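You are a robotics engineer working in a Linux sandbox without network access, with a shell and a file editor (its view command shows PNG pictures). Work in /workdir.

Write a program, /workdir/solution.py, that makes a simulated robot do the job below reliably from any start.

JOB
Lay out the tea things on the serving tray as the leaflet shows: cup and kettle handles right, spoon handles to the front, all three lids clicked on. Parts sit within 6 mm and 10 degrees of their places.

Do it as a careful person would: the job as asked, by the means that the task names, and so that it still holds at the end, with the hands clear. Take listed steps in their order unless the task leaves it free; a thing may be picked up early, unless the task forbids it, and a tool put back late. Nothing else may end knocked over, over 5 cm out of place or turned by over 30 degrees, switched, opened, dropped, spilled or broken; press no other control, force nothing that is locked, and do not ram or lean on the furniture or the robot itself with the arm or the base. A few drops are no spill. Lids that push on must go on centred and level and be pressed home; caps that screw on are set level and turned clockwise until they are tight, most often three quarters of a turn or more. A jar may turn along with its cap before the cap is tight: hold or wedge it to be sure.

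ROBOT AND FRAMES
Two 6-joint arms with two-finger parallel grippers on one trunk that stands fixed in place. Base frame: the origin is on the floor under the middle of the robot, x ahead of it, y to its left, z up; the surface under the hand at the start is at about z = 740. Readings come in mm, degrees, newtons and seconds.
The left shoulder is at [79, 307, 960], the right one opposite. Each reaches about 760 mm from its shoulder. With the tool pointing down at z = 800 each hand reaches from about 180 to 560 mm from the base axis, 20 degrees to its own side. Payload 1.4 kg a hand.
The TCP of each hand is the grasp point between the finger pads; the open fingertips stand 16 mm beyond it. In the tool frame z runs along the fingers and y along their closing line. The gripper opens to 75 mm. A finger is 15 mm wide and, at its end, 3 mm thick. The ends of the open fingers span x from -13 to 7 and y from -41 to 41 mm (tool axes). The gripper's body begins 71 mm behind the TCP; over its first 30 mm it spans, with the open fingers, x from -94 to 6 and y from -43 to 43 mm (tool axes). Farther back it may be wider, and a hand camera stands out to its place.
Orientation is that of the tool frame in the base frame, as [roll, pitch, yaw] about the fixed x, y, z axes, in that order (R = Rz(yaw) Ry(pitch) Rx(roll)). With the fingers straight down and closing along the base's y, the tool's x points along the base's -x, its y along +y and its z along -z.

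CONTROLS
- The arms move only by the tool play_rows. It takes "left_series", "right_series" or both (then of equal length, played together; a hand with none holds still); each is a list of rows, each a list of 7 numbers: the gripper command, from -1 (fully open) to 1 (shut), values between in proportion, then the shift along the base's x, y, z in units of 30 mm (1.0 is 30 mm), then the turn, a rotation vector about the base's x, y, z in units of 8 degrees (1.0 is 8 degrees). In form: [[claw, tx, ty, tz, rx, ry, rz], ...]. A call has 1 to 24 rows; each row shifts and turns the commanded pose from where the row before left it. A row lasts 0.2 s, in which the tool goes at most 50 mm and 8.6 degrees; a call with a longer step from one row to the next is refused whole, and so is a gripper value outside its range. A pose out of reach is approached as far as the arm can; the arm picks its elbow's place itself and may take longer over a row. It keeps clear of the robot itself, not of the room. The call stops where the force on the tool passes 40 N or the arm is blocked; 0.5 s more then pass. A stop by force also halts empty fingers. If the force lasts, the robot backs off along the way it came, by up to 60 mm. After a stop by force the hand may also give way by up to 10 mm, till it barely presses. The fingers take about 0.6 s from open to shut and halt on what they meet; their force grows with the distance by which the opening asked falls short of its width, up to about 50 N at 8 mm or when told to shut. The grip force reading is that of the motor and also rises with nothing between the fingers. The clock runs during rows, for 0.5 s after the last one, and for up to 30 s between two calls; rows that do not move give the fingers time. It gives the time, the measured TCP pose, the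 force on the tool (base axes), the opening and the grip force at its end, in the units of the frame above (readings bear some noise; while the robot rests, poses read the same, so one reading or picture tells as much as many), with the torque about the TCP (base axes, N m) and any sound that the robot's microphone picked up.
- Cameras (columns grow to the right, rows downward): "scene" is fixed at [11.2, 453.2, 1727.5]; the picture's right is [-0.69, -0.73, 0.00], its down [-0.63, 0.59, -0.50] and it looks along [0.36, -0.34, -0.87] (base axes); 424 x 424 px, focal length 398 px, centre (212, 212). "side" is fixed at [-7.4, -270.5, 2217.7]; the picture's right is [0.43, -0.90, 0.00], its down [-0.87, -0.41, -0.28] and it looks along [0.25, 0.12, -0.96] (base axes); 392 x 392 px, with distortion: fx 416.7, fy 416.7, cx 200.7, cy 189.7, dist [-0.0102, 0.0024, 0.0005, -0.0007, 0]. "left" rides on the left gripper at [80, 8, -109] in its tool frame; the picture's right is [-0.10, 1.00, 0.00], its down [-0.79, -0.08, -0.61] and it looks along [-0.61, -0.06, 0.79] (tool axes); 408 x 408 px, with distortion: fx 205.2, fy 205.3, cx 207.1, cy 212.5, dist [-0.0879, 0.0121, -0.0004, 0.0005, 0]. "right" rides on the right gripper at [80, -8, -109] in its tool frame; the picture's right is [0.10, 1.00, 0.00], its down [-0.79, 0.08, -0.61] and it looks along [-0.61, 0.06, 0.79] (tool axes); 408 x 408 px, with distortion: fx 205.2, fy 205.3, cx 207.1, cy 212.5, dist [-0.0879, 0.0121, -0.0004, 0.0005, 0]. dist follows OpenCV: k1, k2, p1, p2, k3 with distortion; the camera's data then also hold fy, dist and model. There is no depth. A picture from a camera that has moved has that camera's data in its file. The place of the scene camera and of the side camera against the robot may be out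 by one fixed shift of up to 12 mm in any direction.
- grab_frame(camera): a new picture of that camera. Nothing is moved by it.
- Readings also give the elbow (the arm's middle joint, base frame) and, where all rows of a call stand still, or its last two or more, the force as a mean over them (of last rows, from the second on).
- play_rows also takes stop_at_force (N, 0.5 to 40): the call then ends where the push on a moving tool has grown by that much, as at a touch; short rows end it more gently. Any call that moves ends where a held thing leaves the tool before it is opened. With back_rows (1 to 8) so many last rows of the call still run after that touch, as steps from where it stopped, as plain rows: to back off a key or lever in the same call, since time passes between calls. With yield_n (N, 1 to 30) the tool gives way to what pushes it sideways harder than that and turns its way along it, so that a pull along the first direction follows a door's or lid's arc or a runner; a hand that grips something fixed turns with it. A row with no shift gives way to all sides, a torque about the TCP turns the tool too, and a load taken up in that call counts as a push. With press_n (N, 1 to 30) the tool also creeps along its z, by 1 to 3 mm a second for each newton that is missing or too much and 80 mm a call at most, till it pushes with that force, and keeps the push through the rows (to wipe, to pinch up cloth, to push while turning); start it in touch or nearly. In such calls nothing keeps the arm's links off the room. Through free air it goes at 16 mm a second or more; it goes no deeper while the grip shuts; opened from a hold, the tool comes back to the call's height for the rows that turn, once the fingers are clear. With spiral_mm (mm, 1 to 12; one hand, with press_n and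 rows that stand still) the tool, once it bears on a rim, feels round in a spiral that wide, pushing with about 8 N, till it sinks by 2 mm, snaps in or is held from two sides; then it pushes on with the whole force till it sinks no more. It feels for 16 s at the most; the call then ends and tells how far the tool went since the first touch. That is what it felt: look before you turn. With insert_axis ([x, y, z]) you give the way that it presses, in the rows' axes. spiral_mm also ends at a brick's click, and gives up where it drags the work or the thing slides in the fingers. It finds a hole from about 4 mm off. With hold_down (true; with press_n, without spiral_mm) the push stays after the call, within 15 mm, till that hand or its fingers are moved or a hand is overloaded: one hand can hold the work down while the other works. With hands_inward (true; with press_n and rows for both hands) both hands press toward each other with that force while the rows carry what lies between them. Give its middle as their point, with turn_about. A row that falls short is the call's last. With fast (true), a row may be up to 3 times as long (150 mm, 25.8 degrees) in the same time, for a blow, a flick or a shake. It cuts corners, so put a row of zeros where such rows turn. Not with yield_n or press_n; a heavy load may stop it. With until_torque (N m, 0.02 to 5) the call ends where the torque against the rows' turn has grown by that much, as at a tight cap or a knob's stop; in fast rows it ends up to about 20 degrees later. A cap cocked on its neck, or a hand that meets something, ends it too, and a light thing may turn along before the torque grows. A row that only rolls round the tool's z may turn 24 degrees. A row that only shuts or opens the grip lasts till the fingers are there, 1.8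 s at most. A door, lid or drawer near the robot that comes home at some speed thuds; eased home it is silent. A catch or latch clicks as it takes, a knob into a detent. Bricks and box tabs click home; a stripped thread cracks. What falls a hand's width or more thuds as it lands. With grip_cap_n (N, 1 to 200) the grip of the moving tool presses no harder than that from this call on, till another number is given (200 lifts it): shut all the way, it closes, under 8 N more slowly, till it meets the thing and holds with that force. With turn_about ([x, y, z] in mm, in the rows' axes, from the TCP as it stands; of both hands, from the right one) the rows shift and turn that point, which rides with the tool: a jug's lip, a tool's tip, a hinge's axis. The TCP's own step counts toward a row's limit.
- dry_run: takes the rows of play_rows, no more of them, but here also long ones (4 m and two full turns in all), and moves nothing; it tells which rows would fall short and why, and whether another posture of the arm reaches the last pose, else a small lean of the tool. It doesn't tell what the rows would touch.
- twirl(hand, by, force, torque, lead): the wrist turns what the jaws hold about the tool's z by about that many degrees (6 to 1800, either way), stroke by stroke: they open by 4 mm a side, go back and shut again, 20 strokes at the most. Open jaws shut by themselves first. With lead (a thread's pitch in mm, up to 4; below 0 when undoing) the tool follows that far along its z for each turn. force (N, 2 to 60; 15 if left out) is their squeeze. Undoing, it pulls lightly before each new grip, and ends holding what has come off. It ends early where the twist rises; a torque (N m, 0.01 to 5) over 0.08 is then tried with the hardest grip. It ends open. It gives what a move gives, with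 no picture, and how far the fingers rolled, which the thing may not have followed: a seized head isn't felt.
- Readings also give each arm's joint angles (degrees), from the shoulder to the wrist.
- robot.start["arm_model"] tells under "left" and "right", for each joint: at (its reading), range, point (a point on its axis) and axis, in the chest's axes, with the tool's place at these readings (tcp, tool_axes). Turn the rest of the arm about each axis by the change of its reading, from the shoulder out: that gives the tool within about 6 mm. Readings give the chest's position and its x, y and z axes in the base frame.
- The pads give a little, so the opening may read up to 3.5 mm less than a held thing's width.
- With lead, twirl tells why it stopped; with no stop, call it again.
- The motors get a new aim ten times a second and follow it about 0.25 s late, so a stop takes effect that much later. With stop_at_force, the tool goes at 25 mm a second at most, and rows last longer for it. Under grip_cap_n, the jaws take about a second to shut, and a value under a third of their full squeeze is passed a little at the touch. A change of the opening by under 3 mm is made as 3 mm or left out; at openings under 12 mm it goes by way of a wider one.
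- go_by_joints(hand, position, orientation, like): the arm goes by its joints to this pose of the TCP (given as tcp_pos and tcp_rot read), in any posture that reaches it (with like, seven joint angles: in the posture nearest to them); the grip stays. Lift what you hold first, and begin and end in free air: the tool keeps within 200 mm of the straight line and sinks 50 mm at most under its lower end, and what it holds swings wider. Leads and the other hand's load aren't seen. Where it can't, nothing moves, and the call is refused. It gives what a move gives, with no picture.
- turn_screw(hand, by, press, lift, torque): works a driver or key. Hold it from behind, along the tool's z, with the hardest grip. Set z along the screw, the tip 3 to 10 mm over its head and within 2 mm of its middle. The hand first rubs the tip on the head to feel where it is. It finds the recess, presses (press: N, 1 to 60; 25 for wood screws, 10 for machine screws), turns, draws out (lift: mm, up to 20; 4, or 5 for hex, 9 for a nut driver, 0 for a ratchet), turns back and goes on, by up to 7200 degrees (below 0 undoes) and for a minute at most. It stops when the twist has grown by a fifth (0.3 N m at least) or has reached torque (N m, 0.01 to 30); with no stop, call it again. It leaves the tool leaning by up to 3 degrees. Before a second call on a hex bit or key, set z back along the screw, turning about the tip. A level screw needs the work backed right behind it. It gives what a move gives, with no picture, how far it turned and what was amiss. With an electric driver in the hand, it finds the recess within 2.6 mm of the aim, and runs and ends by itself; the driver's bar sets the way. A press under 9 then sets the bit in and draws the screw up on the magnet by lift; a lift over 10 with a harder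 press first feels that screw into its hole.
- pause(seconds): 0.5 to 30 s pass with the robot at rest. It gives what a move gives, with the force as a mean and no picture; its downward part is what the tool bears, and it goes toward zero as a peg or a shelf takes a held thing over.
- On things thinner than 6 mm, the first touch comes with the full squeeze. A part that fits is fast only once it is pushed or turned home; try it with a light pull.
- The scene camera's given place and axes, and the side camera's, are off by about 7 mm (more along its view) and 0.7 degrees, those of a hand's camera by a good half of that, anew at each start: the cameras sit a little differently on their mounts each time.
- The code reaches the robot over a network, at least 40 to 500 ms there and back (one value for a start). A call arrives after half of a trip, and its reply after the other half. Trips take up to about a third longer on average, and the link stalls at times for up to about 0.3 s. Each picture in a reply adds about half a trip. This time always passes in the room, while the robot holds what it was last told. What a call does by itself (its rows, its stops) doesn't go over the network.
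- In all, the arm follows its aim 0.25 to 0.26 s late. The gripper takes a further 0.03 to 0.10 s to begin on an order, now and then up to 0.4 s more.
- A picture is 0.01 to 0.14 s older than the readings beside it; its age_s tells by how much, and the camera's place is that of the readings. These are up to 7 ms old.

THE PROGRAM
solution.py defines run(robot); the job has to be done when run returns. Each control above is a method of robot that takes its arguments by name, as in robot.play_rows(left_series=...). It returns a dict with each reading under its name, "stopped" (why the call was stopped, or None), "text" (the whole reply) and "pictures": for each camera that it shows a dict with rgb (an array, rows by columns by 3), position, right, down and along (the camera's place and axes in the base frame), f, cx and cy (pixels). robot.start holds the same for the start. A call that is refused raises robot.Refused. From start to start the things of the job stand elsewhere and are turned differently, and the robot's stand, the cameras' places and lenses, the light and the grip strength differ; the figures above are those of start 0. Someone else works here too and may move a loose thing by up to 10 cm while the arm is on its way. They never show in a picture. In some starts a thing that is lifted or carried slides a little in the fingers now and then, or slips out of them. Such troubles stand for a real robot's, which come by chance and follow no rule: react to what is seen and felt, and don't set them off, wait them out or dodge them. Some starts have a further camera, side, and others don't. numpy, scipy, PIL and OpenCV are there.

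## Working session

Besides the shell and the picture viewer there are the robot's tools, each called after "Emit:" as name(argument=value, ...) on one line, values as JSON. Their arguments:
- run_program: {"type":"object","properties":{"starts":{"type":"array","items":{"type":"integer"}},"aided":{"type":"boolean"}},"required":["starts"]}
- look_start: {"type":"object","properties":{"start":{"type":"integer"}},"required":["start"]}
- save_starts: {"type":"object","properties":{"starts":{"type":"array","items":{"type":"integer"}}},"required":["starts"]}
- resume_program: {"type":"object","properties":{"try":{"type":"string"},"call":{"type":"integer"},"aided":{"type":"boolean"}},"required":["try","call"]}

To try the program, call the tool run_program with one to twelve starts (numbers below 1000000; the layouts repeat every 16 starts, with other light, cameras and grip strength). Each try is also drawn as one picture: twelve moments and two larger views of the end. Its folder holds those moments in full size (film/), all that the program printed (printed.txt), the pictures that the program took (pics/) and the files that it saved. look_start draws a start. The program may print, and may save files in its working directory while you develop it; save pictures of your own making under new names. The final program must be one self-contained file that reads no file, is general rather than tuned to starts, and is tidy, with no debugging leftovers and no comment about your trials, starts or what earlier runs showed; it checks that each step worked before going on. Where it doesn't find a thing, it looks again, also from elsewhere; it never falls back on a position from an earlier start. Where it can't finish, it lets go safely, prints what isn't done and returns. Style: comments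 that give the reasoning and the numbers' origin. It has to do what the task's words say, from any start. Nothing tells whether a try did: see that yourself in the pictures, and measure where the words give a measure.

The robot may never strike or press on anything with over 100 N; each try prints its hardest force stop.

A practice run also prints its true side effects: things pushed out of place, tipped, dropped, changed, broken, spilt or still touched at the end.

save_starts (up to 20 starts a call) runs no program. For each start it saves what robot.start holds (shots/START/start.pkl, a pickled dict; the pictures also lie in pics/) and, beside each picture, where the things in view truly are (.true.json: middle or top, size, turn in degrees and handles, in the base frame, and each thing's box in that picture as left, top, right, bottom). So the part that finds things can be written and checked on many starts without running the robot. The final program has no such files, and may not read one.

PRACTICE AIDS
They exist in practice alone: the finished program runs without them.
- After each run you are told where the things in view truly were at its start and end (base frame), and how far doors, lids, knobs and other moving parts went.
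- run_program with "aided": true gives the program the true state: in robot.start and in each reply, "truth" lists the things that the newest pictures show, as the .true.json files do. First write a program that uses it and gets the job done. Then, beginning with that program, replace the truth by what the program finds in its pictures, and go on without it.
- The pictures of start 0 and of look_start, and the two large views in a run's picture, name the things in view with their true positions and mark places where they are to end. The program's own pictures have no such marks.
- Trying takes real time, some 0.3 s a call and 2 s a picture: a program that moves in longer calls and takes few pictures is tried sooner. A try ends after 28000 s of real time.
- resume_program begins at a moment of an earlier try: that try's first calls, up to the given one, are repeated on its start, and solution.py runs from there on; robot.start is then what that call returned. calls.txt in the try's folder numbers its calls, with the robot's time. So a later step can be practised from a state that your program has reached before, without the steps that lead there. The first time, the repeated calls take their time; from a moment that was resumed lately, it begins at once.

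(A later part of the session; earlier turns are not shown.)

View /workdir/v/a.png

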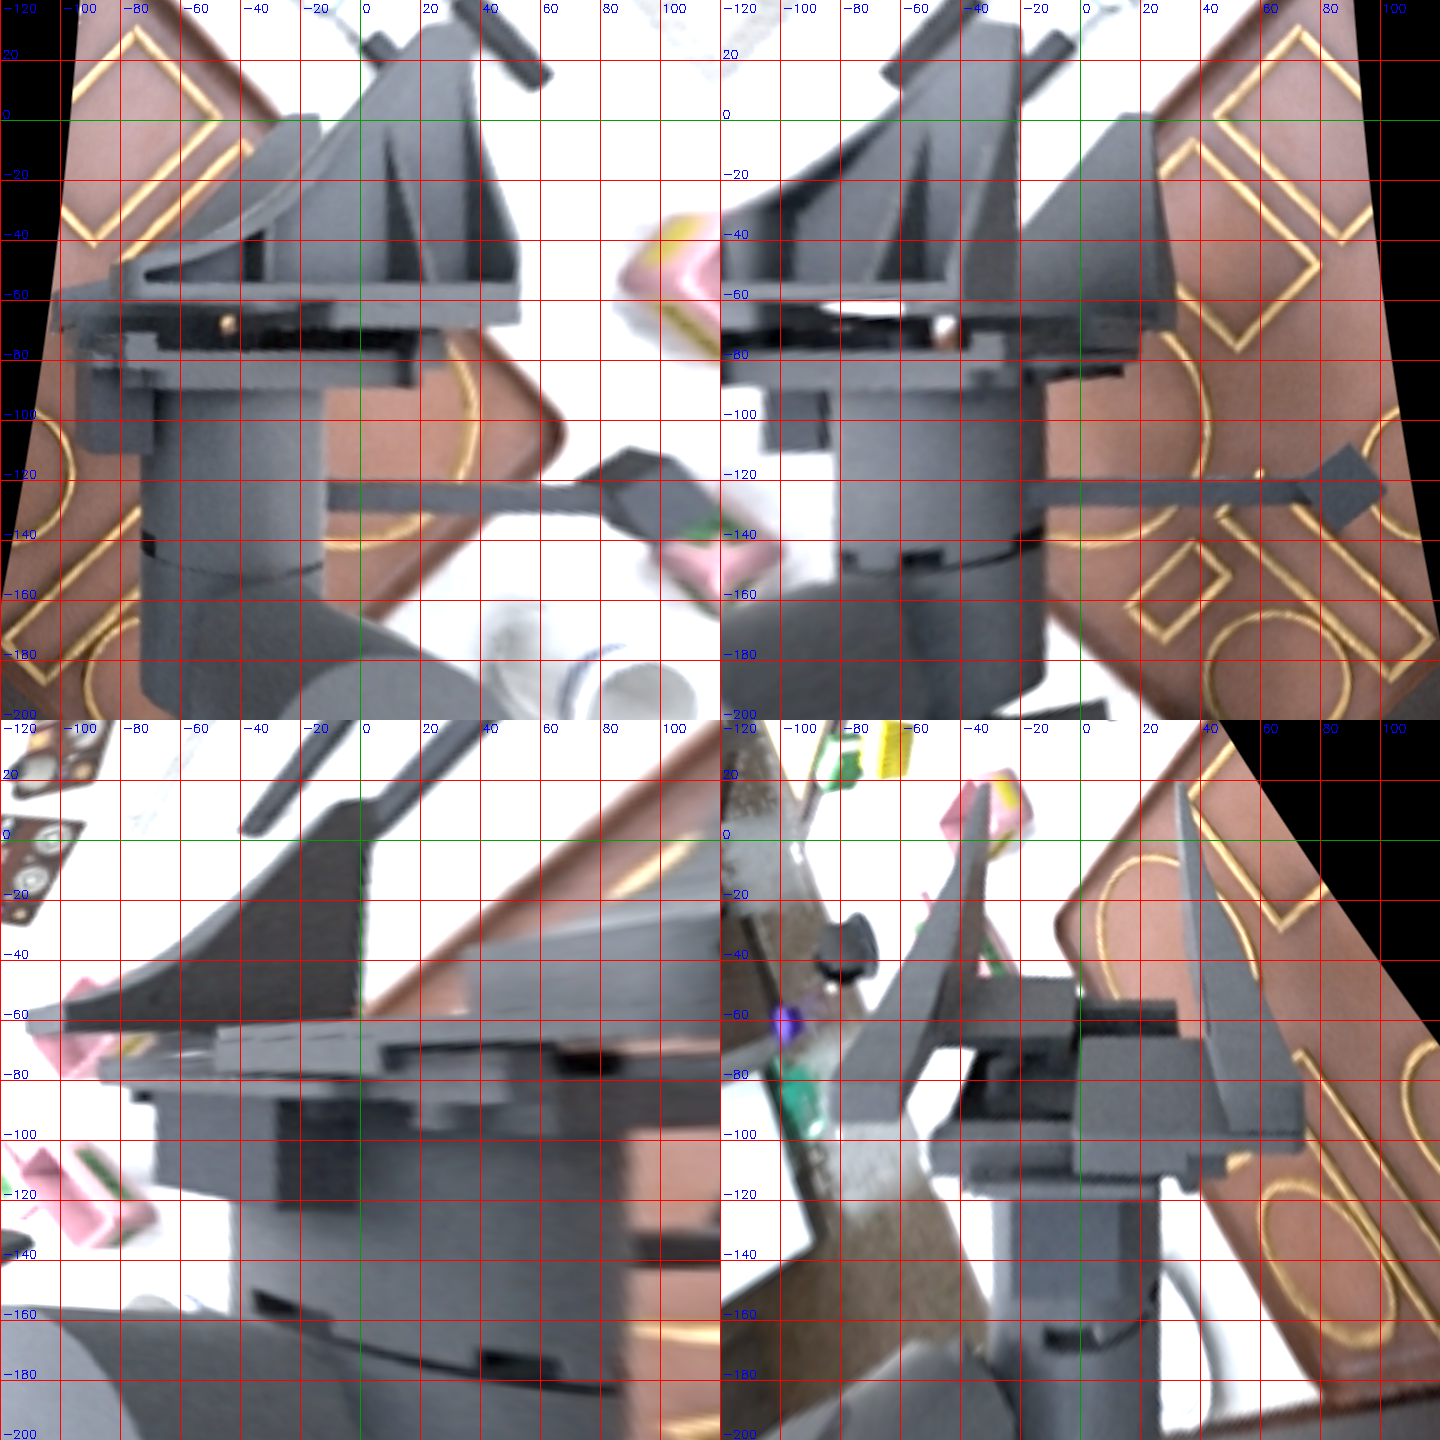

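```bash
cd /workdir && ls && wc -l src/*.py && cat mk.sh && cat src/p1_kin.py src/p2_arm.py
```

```text
cal0.pkl
cal1.pkl
ex1.py
ex2.py
ex3.py
ex4.py
ex5.py
ex6.py
geo.py
kin.py
leaf.pkl
lib.py
mk.sh
pics
poses0.pkl
runs
shapes0.py
shots
solution.py
src
start0
t1.py
t10.py
t11.py
t12.py
t13.py
t14.py
t15.py
t16.py
t2.py
t20.py
t21.py
t22.py
t23.py
t24.py
t25.py
t26.py
t27.py
t28.py
t3.py
t30.py
t31.py
t32.py
t33.py
t34.py
t35.py
t36.py
t37.py
t38.py
t39.py
t4.py
t40.py
t41.py
t42.py
t43.py
t44.py
t45.py
t5.py
t6.py
t7.py
t8.py
t9.py
up.py
v
  152 src/p1_kin.py
  313 src/p2_arm.py
  129 src/p3_tray.py
  132 src/p4_mesh.py
  211 src/p5_parts.py
  290 src/p6_see.py
  163 src/p7_plan.py
  228 src/p8_job.py
 1618 total
#!/bin/bash
cd /workdir; cat src/p[1-8]_*.py $1 > solution.py; python3 -c "import ast;ast.parse(open('solution.py').read())"
import itertools

import cv2
import numpy as np
from scipy import fft
from scipy.spatial.transform import Rotation

cv2.setNumThreads(1)

# ----------------------------------------------------------------------------------------------
# Poses: 4 x 4 matrices in mm, angles in degrees. Most helpers also take stacks of them.
# ----------------------------------------------------------------------------------------------


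def turn(axis, deg):
    """Rotation about the x (0), y (1) or z (2) axis."""
    a = np.radians(np.asarray(deg, float))
    T = np.zeros(a.shape + (4, 4))
    i, j = (axis + 1) % 3, (axis + 2) % 3
    T[..., axis, axis] = T[..., 3, 3] = 1
    T[..., i, i] = T[..., j, j] = np.cos(a)
    T[..., j, i] = np.sin(a)
    T[..., i, j] = -T[..., j, i]
    return T


def shift(x=0.0, y=0.0, z=0.0):
    T = np.eye(4)
    T[:3, 3] = x, y, z
    return T


def stood(x, y, z, yaw):
    """Pose of something that stands upright at x, y, z."""
    return shift(x, y, z) @ turn(2, yaw)


def nudge(v):
    """Pose made of a shift v[:3] and a rotation vector v[3:]."""
    T = shift(*v[:3])
    T[:3, :3] = cv2.Rodrigues(np.radians(np.asarray(v[3:], float)))[0]
    return T


def inv(T):
    out = np.zeros_like(T)
    out[..., :3, :3] = np.swapaxes(T[..., :3, :3], -1, -2)
    out[..., :3, 3] = -np.einsum("...ji,...j->...i", T[..., :3, :3], T[..., :3, 3])
    out[..., 3, 3] = 1
    return out


def apply(T, points):
    return np.asarray(points, float) @ np.swapaxes(T[..., :3, :3], -1, -2) + (
        T[..., None, :3, 3] if T.ndim > 2 else T[:3, 3])


def between(A, B):
    """Shift and rotation vector, in the outer frame's axes, that lead from pose A to pose B."""
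    R = B[:3, :3] @ A[:3, :3].T
    return np.r_[B[:3, 3] - A[:3, 3], Rotation.from_matrix(R).as_rotvec(degrees=True)]


def yaw_of(T):
    return np.degrees(np.arctan2(T[..., 1, 0] - T[..., 0, 1], T[..., 0, 0] + T[..., 1, 1]))


def tilt_of(T):
    return np.degrees(np.arccos(np.clip(T[..., 2, 2], -1, 1)))


def wrap(deg, period=360.0):
    return (deg + period / 2) % period - period / 2


def norm(v):
    return np.linalg.norm(v, axis=-1)


def unit(v):
    return v / np.maximum(norm(v)[..., None], 1e-9)


# ----------------------------------------------------------------------------------------------
# Kinematics. Lengths and ranges are those of robot.start["arm_model"], less its idle third joint.
# Angles are kept in the right arm's sense; the left arm counts three of its joints the other way.
# ----------------------------------------------------------------------------------------------

HANDS = ("right", "left")
BASE = {"left": np.array([60.0, 300.0, 960.0]), "right": np.array([60.0, -300.0, 960.0])}
SENSE = {"left": np.array([-1, 1, 1, 1, -1, -1]), "right": np.ones(6)}
STRAIGHT = np.array([0, 0, 90, 90, 90, 0])   # readings with the upper arm upright, the tool down
Q_MIN = np.array([-148, -88, -76.2, -178, -88, -118])
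Q_MAX = np.array([148, 118, 85, -2, 88, 118])
SHOULDER, UPPER_ARM, FOREARM, WRIST = 20.0, 264.0, (245.0, 60.0), 74.0
DOWN = np.diag([-1.0, 1.0, -1.0, 1.0])       # the tool with its fingers straight down
FLANGE = shift(-44.0, 0, -166.3) @ DOWN      # the TCP, from where the last two axes cross


def links(hand, q):
    """Frames of the six joints and of the TCP."""
    q = np.asarray(q, float)
    steps = ((shift(*BASE[hand]), 2, 1), (shift(SHOULDER), 1, 1), (shift(z=UPPER_ARM), 1, 1),
             (shift(FOREARM[0], 0, FOREARM[1]), 1, 1), (shift(z=-WRIST), 0, -1), (np.eye(4), 2, -1))
    frames, T = [], np.eye(4)
    for j, (offset, axis, sign) in enumerate(steps):
        T = T @ offset @ turn(axis, sign * q[..., j])
        frames.append(T)
    return frames + [T @ FLANGE]


def forward(hand, q):
    return links(hand, q)[-1]


def inverse(hand, T):
    """Joint angles, elbow up, for TCP poses; NaN where the arm is too short."""
    W = T @ inv(FLANGE)
    w = W[..., :3, 3] - BASE[hand]
    swing = np.degrees(np.arctan2(w[..., 1], w[..., 0]))
    L = turn(2, -swing) @ W
    pitch = np.degrees(np.arctan2(L[..., 0, 2], L[..., 2, 2]))
    side = np.degrees(np.arcsin(np.clip(L[..., 1, 2], -1, 1)))
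    roll = -yaw_of(turn(0, side) @ turn(1, -pitch) @ L)
    out = np.hypot(w[..., 0], w[..., 1]) - SHOULDER + WRIST * np.sin(np.radians(pitch))
    up = w[..., 2] + WRIST * np.cos(np.radians(pitch))
    fore = np.hypot(*FOREARM)
    c = (out ** 2 + up ** 2 - UPPER_ARM ** 2 - fore ** 2) / (2 * UPPER_ARM * fore)
    bend = np.arccos(np.where(abs(c) < 1, c, np.nan))
    lean = np.degrees(np.arctan2(out, up)
                      - np.arctan2(fore * np.sin(bend), UPPER_ARM + fore * np.cos(bend)))
    elbow = np.degrees(bend - np.arctan2(FOREARM[0], FOREARM[1]))
    return np.stack([swing, lean, elbow, pitch - lean - elbow, side, roll], -1)


def leeway(q):
    """Degrees left to the nearest joint limit (negative where there is no solution)."""
    return np.nan_to_num(np.minimum(q - Q_MIN, Q_MAX - q).min(-1), nan=-99.0)


def jacobian(hand, q):
    """Shift (mm) and turn (degrees) of the TCP for one degree of each joint."""
    F = links(hand, q)
    axes = np.array([F[0][:3, 2], F[1][:3, 1], F[2][:3, 1], F[3][:3, 1], -F[4][:3, 0],
                     -F[5][:3, 2]])
    arms = F[6][:3, 3] - np.array([f[:3, 3] for f in F[:6]])
    return np.c_[np.radians(np.cross(axes, arms)), axes].T


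def tool(heading=0.0, tilt=0.0, roll=0.0):
    """The tool leaning by tilt so that its fingers point toward heading."""
    return turn(2, heading) @ turn(1, -np.asarray(tilt)) @ turn(2, roll) @ DOWN


# ----------------------------------------------------------------------------------------------
# Pictures
# ----------------------------------------------------------------------------------------------


# Brightness and two colour differences; these count for more, as shadows leave them alone.
OPPONENT = np.array([[1 / 3, 1 / 3, 1 / 3], [1.1, -1.1, 0], [0.45, 0.45, -0.9]], np.float32).T


def hand_solids(gap):
    """Corners of the two fingers, the body, the wrist and the camera, in the tool frame.

    From the task's figures; the fingers' thickening is as their own camera shows it."""
    def block(x, y, z):
        return [(a, b, c) for a in x for b in y for c in z]
    fingers = [[(x, side * (gap / 2 + y), z) for x, y, z in
                block((-13, 7), (0, 3), (16,)) + block((-80, 6), (0, 26), (-66,))] for side in (1, -1)]
    return [np.array(s, float) for s in fingers + [
        block((-94, 6), (-46, 46), (-101, -66)), block((-80, -8), (-36, 36), (-205, -101)),
        block((52, 108), (-32, 32), (-142, -92))]]


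class View:
    """A picture, with the pose of the camera that took it (x right, y down, z along)."""

    def __init__(self, picture, pose, gap=None):
        self.rgb = np.asarray(picture["rgb"], np.float32)
        self.lab = cv2.GaussianBlur(self.rgb, (0, 0), 0.5) @ OPPONENT
        self.pose, self.gap = pose, gap
        self.focal = np.array([picture["f"], picture.get("fy", picture["f"])])
        self.centre = np.array([picture["cx"], picture["cy"]]) - 0.5   # as pixel indices
        self.dist = np.asarray(picture.get("dist", np.zeros(5)), float)

    @property
    def eye(self):
        return self.pose[:3, 3]

    def project(self, points):
        """Pixel columns and rows of points; those behind the camera land far off the picture."""
        p = (points - self.eye) @ self.pose[:3, :3]
        depth = np.maximum(p[..., 2], 1.0)
        x, y = np.clip(p[..., 0] / depth, -3, 3), np.clip(p[..., 1] / depth, -3, 3)
        k1, k2, p1, p2, k3 = self.dist
        r2 = x * x + y * y
        gain = 1 + r2 * (k1 + r2 * (k2 + r2 * k3))
        return np.stack([x * gain + 2 * p1 * x * y + p2 * (r2 + 2 * x * x),
                         y * gain + p1 * (r2 + 2 * y * y) + 2 * p2 * x * y],
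                        -1) * self.focal + self.centre

    def mask_hand(self, tcp):
        """Note how far each pixel is from the camera's own gripper and from the picture's border."""
        clear = np.pad(np.ones(np.array(self.rgb.shape[:2]) - 2, np.uint8), 1)
        for solid in hand_solids(self.gap)[:3]:
            uv = self.project(apply(tcp, solid)).astype(np.float32)
            cv2.fillConvexPoly(clear, np.round(cv2.convexHull(uv)).astype(np.int32), 0)
        clear[int(self.project(apply(tcp, (0, 0, -68)))[1]):] = 0
        self.room = cv2.distanceTransform(clear, cv2.DIST_L2, 3)

    def free(self, uv):
        return sample(self.room, uv)


def sample(image, uv, outside=0.0):
    """The image's values at the pixel places uv (any shape), interpolated."""
    flat = np.asarray(uv, np.float32).reshape(-1, 2)
    count = len(flat)
    padded = np.zeros((-(-max(count, 1) // 1024) * 1024, 2), np.float32)
    padded[:count] = flat
    got = cv2.remap(image, padded.reshape(-1, 1024, 2), None, cv2.INTER_LINEAR,
                    borderValue=(outside,) * 4)
    return got.reshape((-1,) + image.shape[2:])[:count].reshape(uv.shape[:-1] + image.shape[2:])


def robust_fit(residual, x, scale, spread, rounds=4):
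    """Gauss-Newton under a Cauchy loss, x held near zero by the given spreads.

    Gives the solution and its information matrix."""
    x = np.array(x, float)
    prior = np.diag(1 / np.square(spread))
    for _ in range(rounds):
        r = residual(x)
        J = np.stack([(residual(x + 0.01 * e) - r) / 0.01 for e in np.eye(len(x))], 1)
        w = 1 / (scale ** 2 + r ** 2)
        info = (J.T * w) @ J + prior
        x -= np.linalg.solve(info, (J.T * w) @ r + prior @ x)
    return x, info


# ----------------------------------------------------------------------------------------------
# The arms: true poses from the readings, and moves that allow for the soft, sticky joints
# ----------------------------------------------------------------------------------------------

# How far each joint trails its command before it slides (degrees), and its stiffness (N mm per
# degree): both from stepping the joints and from pressing on the table.
STICK = np.array([0.33, 1.1, 0.75, 0.52, 0.6, 0.56])
STIFF = np.radians([80e3, 80e3, 80e3, 20e3, 10e3, 10e3])
# What the readings miss, from pictures of the tray in many postures: a link yields under its own
# weight (degrees per N m), and stays behind its motor by a share of the trail.
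SAG = np.array([0.0, 0.06, 0.0, 0.55, 0.3, 0.0])
LASH = np.array([0.45, 0.04, 0.01, 0.03, 0.15, 0.11])
# The rest differs at each start and is calibrated: six joint offsets, the camera's shift and turn
# on its mount, and the shift and tilt of the arm's foot. These are the spreads they show.
ERROR_SPREAD = np.array([0.8, 0.3, 0.3, 1.8, 1.8, 1.9, 2.5, 2, 2, 0.3, 0.4, 0.8, 6, 4, 2, 0.4, 0.9])
OPEN = 75.0


def mount_of(hand):
    """The hand camera in the tool frame, as the task gives it."""
    s = 1 if hand == "left" else -1
    along, right = unit(np.array([-0.6092, -0.0597 * s, 0.7908])), np.array([-0.0975 * s, 0.9952, 0])
    down = unit(np.cross(along, right))
    T = shift(80.0, 7.9 * s, -109.7)
    T[:3, :3] = np.c_[np.cross(down, along), down, along]
    return T


def weight_torques(F):
    """Rough torque of the links' weight (kg: 1.2, 0.85, 0.45, 0.35, 0.6) at each joint, N m."""
    at = [f[..., :3, 3] for f in F]
    hand = at[6] - 35 * F[6][..., :3, 0] - 90 * F[6][..., :3, 2]
    loads = ((0, at[0]), (1.2, (at[1] + at[2]) / 2), (0.85, (at[2] + at[3]) / 2),
             (0.45, (at[3] + at[4]) / 2), (0.35, at[4]), (0.6, hand))
    axes = (F[0][..., :3, 2], F[1][..., :3, 1], F[2][..., :3, 1], F[3][..., :3, 1],
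            -F[4][..., :3, 0], -F[5][..., :3, 2])
    torques = []
    for j, axis in enumerate(axes):
        lever = sum(mass * (middle - at[j]) for mass, middle in loads[j:]) * 9.81e-3
        torques.append(axis[..., 1] * lever[..., 0] - axis[..., 0] * lever[..., 1])
    return np.stack(torques, -1)


class Blocked(Exception):
    """A move ended early."""


class Arm:
    def __init__(self, robot, hand):
        self.robot, self.hand = robot, hand
        self.errors = np.zeros(len(ERROR_SPREAD))
        self.claw = -1.0
        self.load = 0.0                  # weight in the hand, N
        self.way = np.zeros(6)           # the direction in which each joint last moved
        self.leads = np.outer((-1, 1), STICK) + (0, 0, -0.25, 0, 0, 0)   # learnt as it moves
        self.q = None
        self.sounds = []
        self.read(robot.start)
        self.aim = self.q.copy()         # the commanded joint angles
        self.aim_known = False

    def read(self, reply):
        h = self.hand
        q = (np.delete(reply[h + "_joint angles"], 2) - STRAIGHT) * SENSE[h]
        if self.q is not None:
            self.way = np.where(abs(q - self.q) > 0.15, np.sign(q - self.q), self.way)
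        self.q = q
        self.reading = shift(*reply[h + "_tcp_pos"])
        self.reading[:3, :3] = Rotation.from_euler("xyz", reply[h + "_tcp_rot"], True).as_matrix()
        self.gap = reply[h + "_finger_gap"]
        self.force = np.array(reply.get(h + "_mean force", reply[h + "_contact_force"]))
        self.reply = reply

    # -- where the hand truly is

    def true(self, q, trail=0.0, errors=None):
        """The TCP's true pose at the read joint angles q."""
        e = self.errors if errors is None else errors
        q = q + e[:6] + SAG * weight_torques(links(self.hand, q)) - LASH * trail
        foot = BASE[self.hand]
        return shift(*foot) @ nudge([*e[12:17], 0]) @ shift(*-foot) @ forward(self.hand, q)

    def solve(self, T):
        """The readings at which the TCP truly is at T."""
        e, foot = self.errors, BASE[self.hand]
        q = inverse(self.hand, shift(*foot) @ inv(nudge([*e[12:17], 0])) @ shift(*-foot) @ T)
        return q - e[:6] - SAG * weight_torques(links(self.hand, q))

    def mount(self, errors=None):
        e = self.errors if errors is None else errors
        T = mount_of(self.hand)
        T[:3, 3] += e[6:9]
        T[:3, :3] = nudge([0, 0, 0, *e[9:12]])[:3, :3] @ T[:3, :3]
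        return T

    def state(self, reading=None):
        """What true_from needs to know of this moment."""
        trail = np.clip(self.aim - self.q, -1.3 * STICK, 1.3 * STICK)
        return self.q, trail, self.reading if reading is None else reading

    def true_from(self, state, errors=None):
        # The joint readings are rounded, so they only supply the correction to the read pose.
        q, trail, reading = state
        return self.true(q, trail, errors) @ inv(forward(self.hand, q)) @ reading

    @property
    def pose(self):
        return self.true_from(self.state())

    def look(self):
        picture = self.robot.grab_frame(camera=self.hand)["pictures"][self.hand]
        told = shift(*picture["position"])
        told[:3, :3] = Rotation.from_matrix(
            np.c_[picture["right"], picture["down"], picture["along"]]).as_matrix()
        state = self.state(told @ inv(mount_of(self.hand)))
        view = View(picture, self.true_from(state) @ self.mount(), self.gap)
        view.state, view.tcp, view.arm = state, self.true_from(state), self
        view.mask_hand(view.tcp)
        return view

    # -- moving

    def sync(self):
        """Make the commanded pose known again: go_by_joints sets it outright. Only in free air."""
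        if not self.aim_known:
            aim = np.clip(self.q + self.give(self.q), Q_MIN + 1, Q_MAX - 1)
            T = forward(self.hand, aim)
            try:
                self.read(self.robot.go_by_joints(
                    hand=self.hand, position=T[:3, 3].tolist(),
                    orientation=Rotation.from_matrix(T[:3, :3]).as_euler("xyz", True).tolist()))
                self.aim, self.aim_known = aim, True
            except self.robot.Refused:
                pass

    def give(self, q, push=(0.0, 0.0, 0.0)):
        """How far the command has to lead the joints to bear the load and to push (N) as well."""
        return jacobian(self.hand, q)[:3].T @ np.add(push, (0, 0, self.load)) * np.degrees(1) / STIFF

    def lead(self, way):
        """By how much the command is ahead of joints that slide in the given directions."""
        return np.where(way > 0, self.leads[1], np.where(way < 0, self.leads[0], self.leads.mean(0)))

    def play(self, aims, rest=0, claw=None, **options):
        """Lead the command through the joint angles aims, one row each, then rest some rows."""
        if not np.isfinite(aims).all():
            raise Blocked("out of reach")
        steps = [self.aim]
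        for aim in np.clip(np.reshape(aims, (-1, 6)), Q_MIN + 0.3, Q_MAX - 0.3):
            off = between(forward(self.hand, steps[-1]), forward(self.hand, aim))
            count = int(max(norm(off[:3]) / 130, norm(off[3:]) / 22)) + 1
            steps += list(np.linspace(steps[-1], aim, count + 1)[1:])
        steps += [steps[-1]] * rest
        self.claw = self.claw if claw is None else claw
        for first in range(0, len(steps) - 1, 24):
            some = np.array(steps[first:first + 25])
            poses = forward(self.hand, some)
            rows = np.array([[self.claw, *between(a, b) / (30, 30, 30, 8, 8, 8)]
                             for a, b in zip(poses, poses[1:])])
            if norm(rows[:, 1:4]).max() > 1.6 or norm(rows[:, 4:]).max() > 1.05:
                options = dict(options, fast=True)
            reply = self.robot.play_rows(**{self.hand + "_series": rows.tolist()}, **options)
            self.read(reply)
            self.aim = some[-1]
            if reply["stopped"] or abs(self.aim - self.q - self.give(self.q))[:3].max() > 6:
                self.aim, self.aim_known = self.q + self.lead(self.way) + self.give(self.q), False
                raise Blocked(reply["stopped"] or "the arm fell short")

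    def follow(self, *legs, speed=45.0, rest=2, claw=None):
        """Move through legs of joint angles at speed mm a row, easing off at the end of each."""
        aims, way, last, start = [], self.way, self.q, self.q
        for leg in legs:
            corners = np.vstack([start, leg])
            if not np.isfinite(corners).all():
                raise Blocked("out of reach")
            fine = np.vstack([start] + [np.linspace(a, b, int(abs(b - a).max() / 5) + 2)[1:]
                                        for a, b in zip(corners, corners[1:])])
            places = forward(self.hand, fine)[:, :3, 3]
            # A degree of any joint is timed like 5 mm.
            length = np.r_[0, np.cumsum(np.maximum(norm(np.diff(places, axis=0)),
                                                   5 * abs(np.diff(fine, axis=0)).max(1)) + 1e-6)]
            if length[-1] < 0.3:
                continue
            count = int(np.ceil(length[-1] / speed)) + 1
            pace = np.minimum(1, np.minimum(np.arange(count) + 1, (count - np.arange(count)) / 1.3) / 2)
            marks = np.cumsum(pace) / pace.sum() * length[-1]
            for q in np.stack([np.interp(marks, length, fine[:, j]) for j in range(6)], 1):
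                moved = abs(q - last) > 0.15
                way, last = np.where(moved, np.sign(q - last), way), np.where(moved, q, last)
                aims.append(q + self.lead(way) + self.give(q))
            start = fine[-1]
        self.play(aims, max(rest, not aims), claw)

    def settle(self, T, within=0.7, tries=6, height=0.4):
        """Creep onto the true pose T. Gives the miss that is left, in mm.

        A joint sticks and then slips by some 0.15 degrees, so only those are moved that gain more
        than they scatter. A millimetre of height counts as height, a degree as 0.6 mm."""
        weights = np.array([1, 1, height, 0.6, 0.6, 0.6])
        for attempt in range(tries + 1):
            off = weights * between(self.pose, T)
            if norm(off) < within or attempt == tries:
                return norm(off)
            J = weights[:, None] * jacobian(self.hand, self.q)
            options = []
            for chosen in np.array(list(itertools.product((0, 1), repeat=6)))[1:]:
                A = J * chosen
                step = np.linalg.solve(A.T @ A + 0.02 * np.eye(6), A.T @ off)
                options.append((np.square(off - J @ step).sum() + np.square(0.13 * A).sum(), step))
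            step, before = min(options, key=lambda option: option[0])[1], self.q
            way, bear = np.sign(step), self.give(self.q)
            # The other joints are left well inside their slack, where they stay put.
            idle = 0.5 * (self.aim - self.q - bear + self.leads.mean(0))
            self.play([self.q + bear + np.where(way != 0, step + self.lead(way), idle)], rest=1)
            trail = self.aim - self.q - bear
            for j in np.flatnonzero(way):
                side = int(way[j] > 0)
                gain = 0.5 if (self.q - before)[j] * way[j] > 0.05 else 1.0
                self.leads[side, j] += gain * np.clip(trail[j] - self.leads[side, j], -0.4, 0.4)
            self.leads = np.clip(self.leads, np.outer((-2, 0.2), STICK), np.outer((-0.2, 2), STICK))

    def grip(self, opening, rest=3, **options):
        self.play([], rest, 1 - 2 * opening / OPEN, **options)
```

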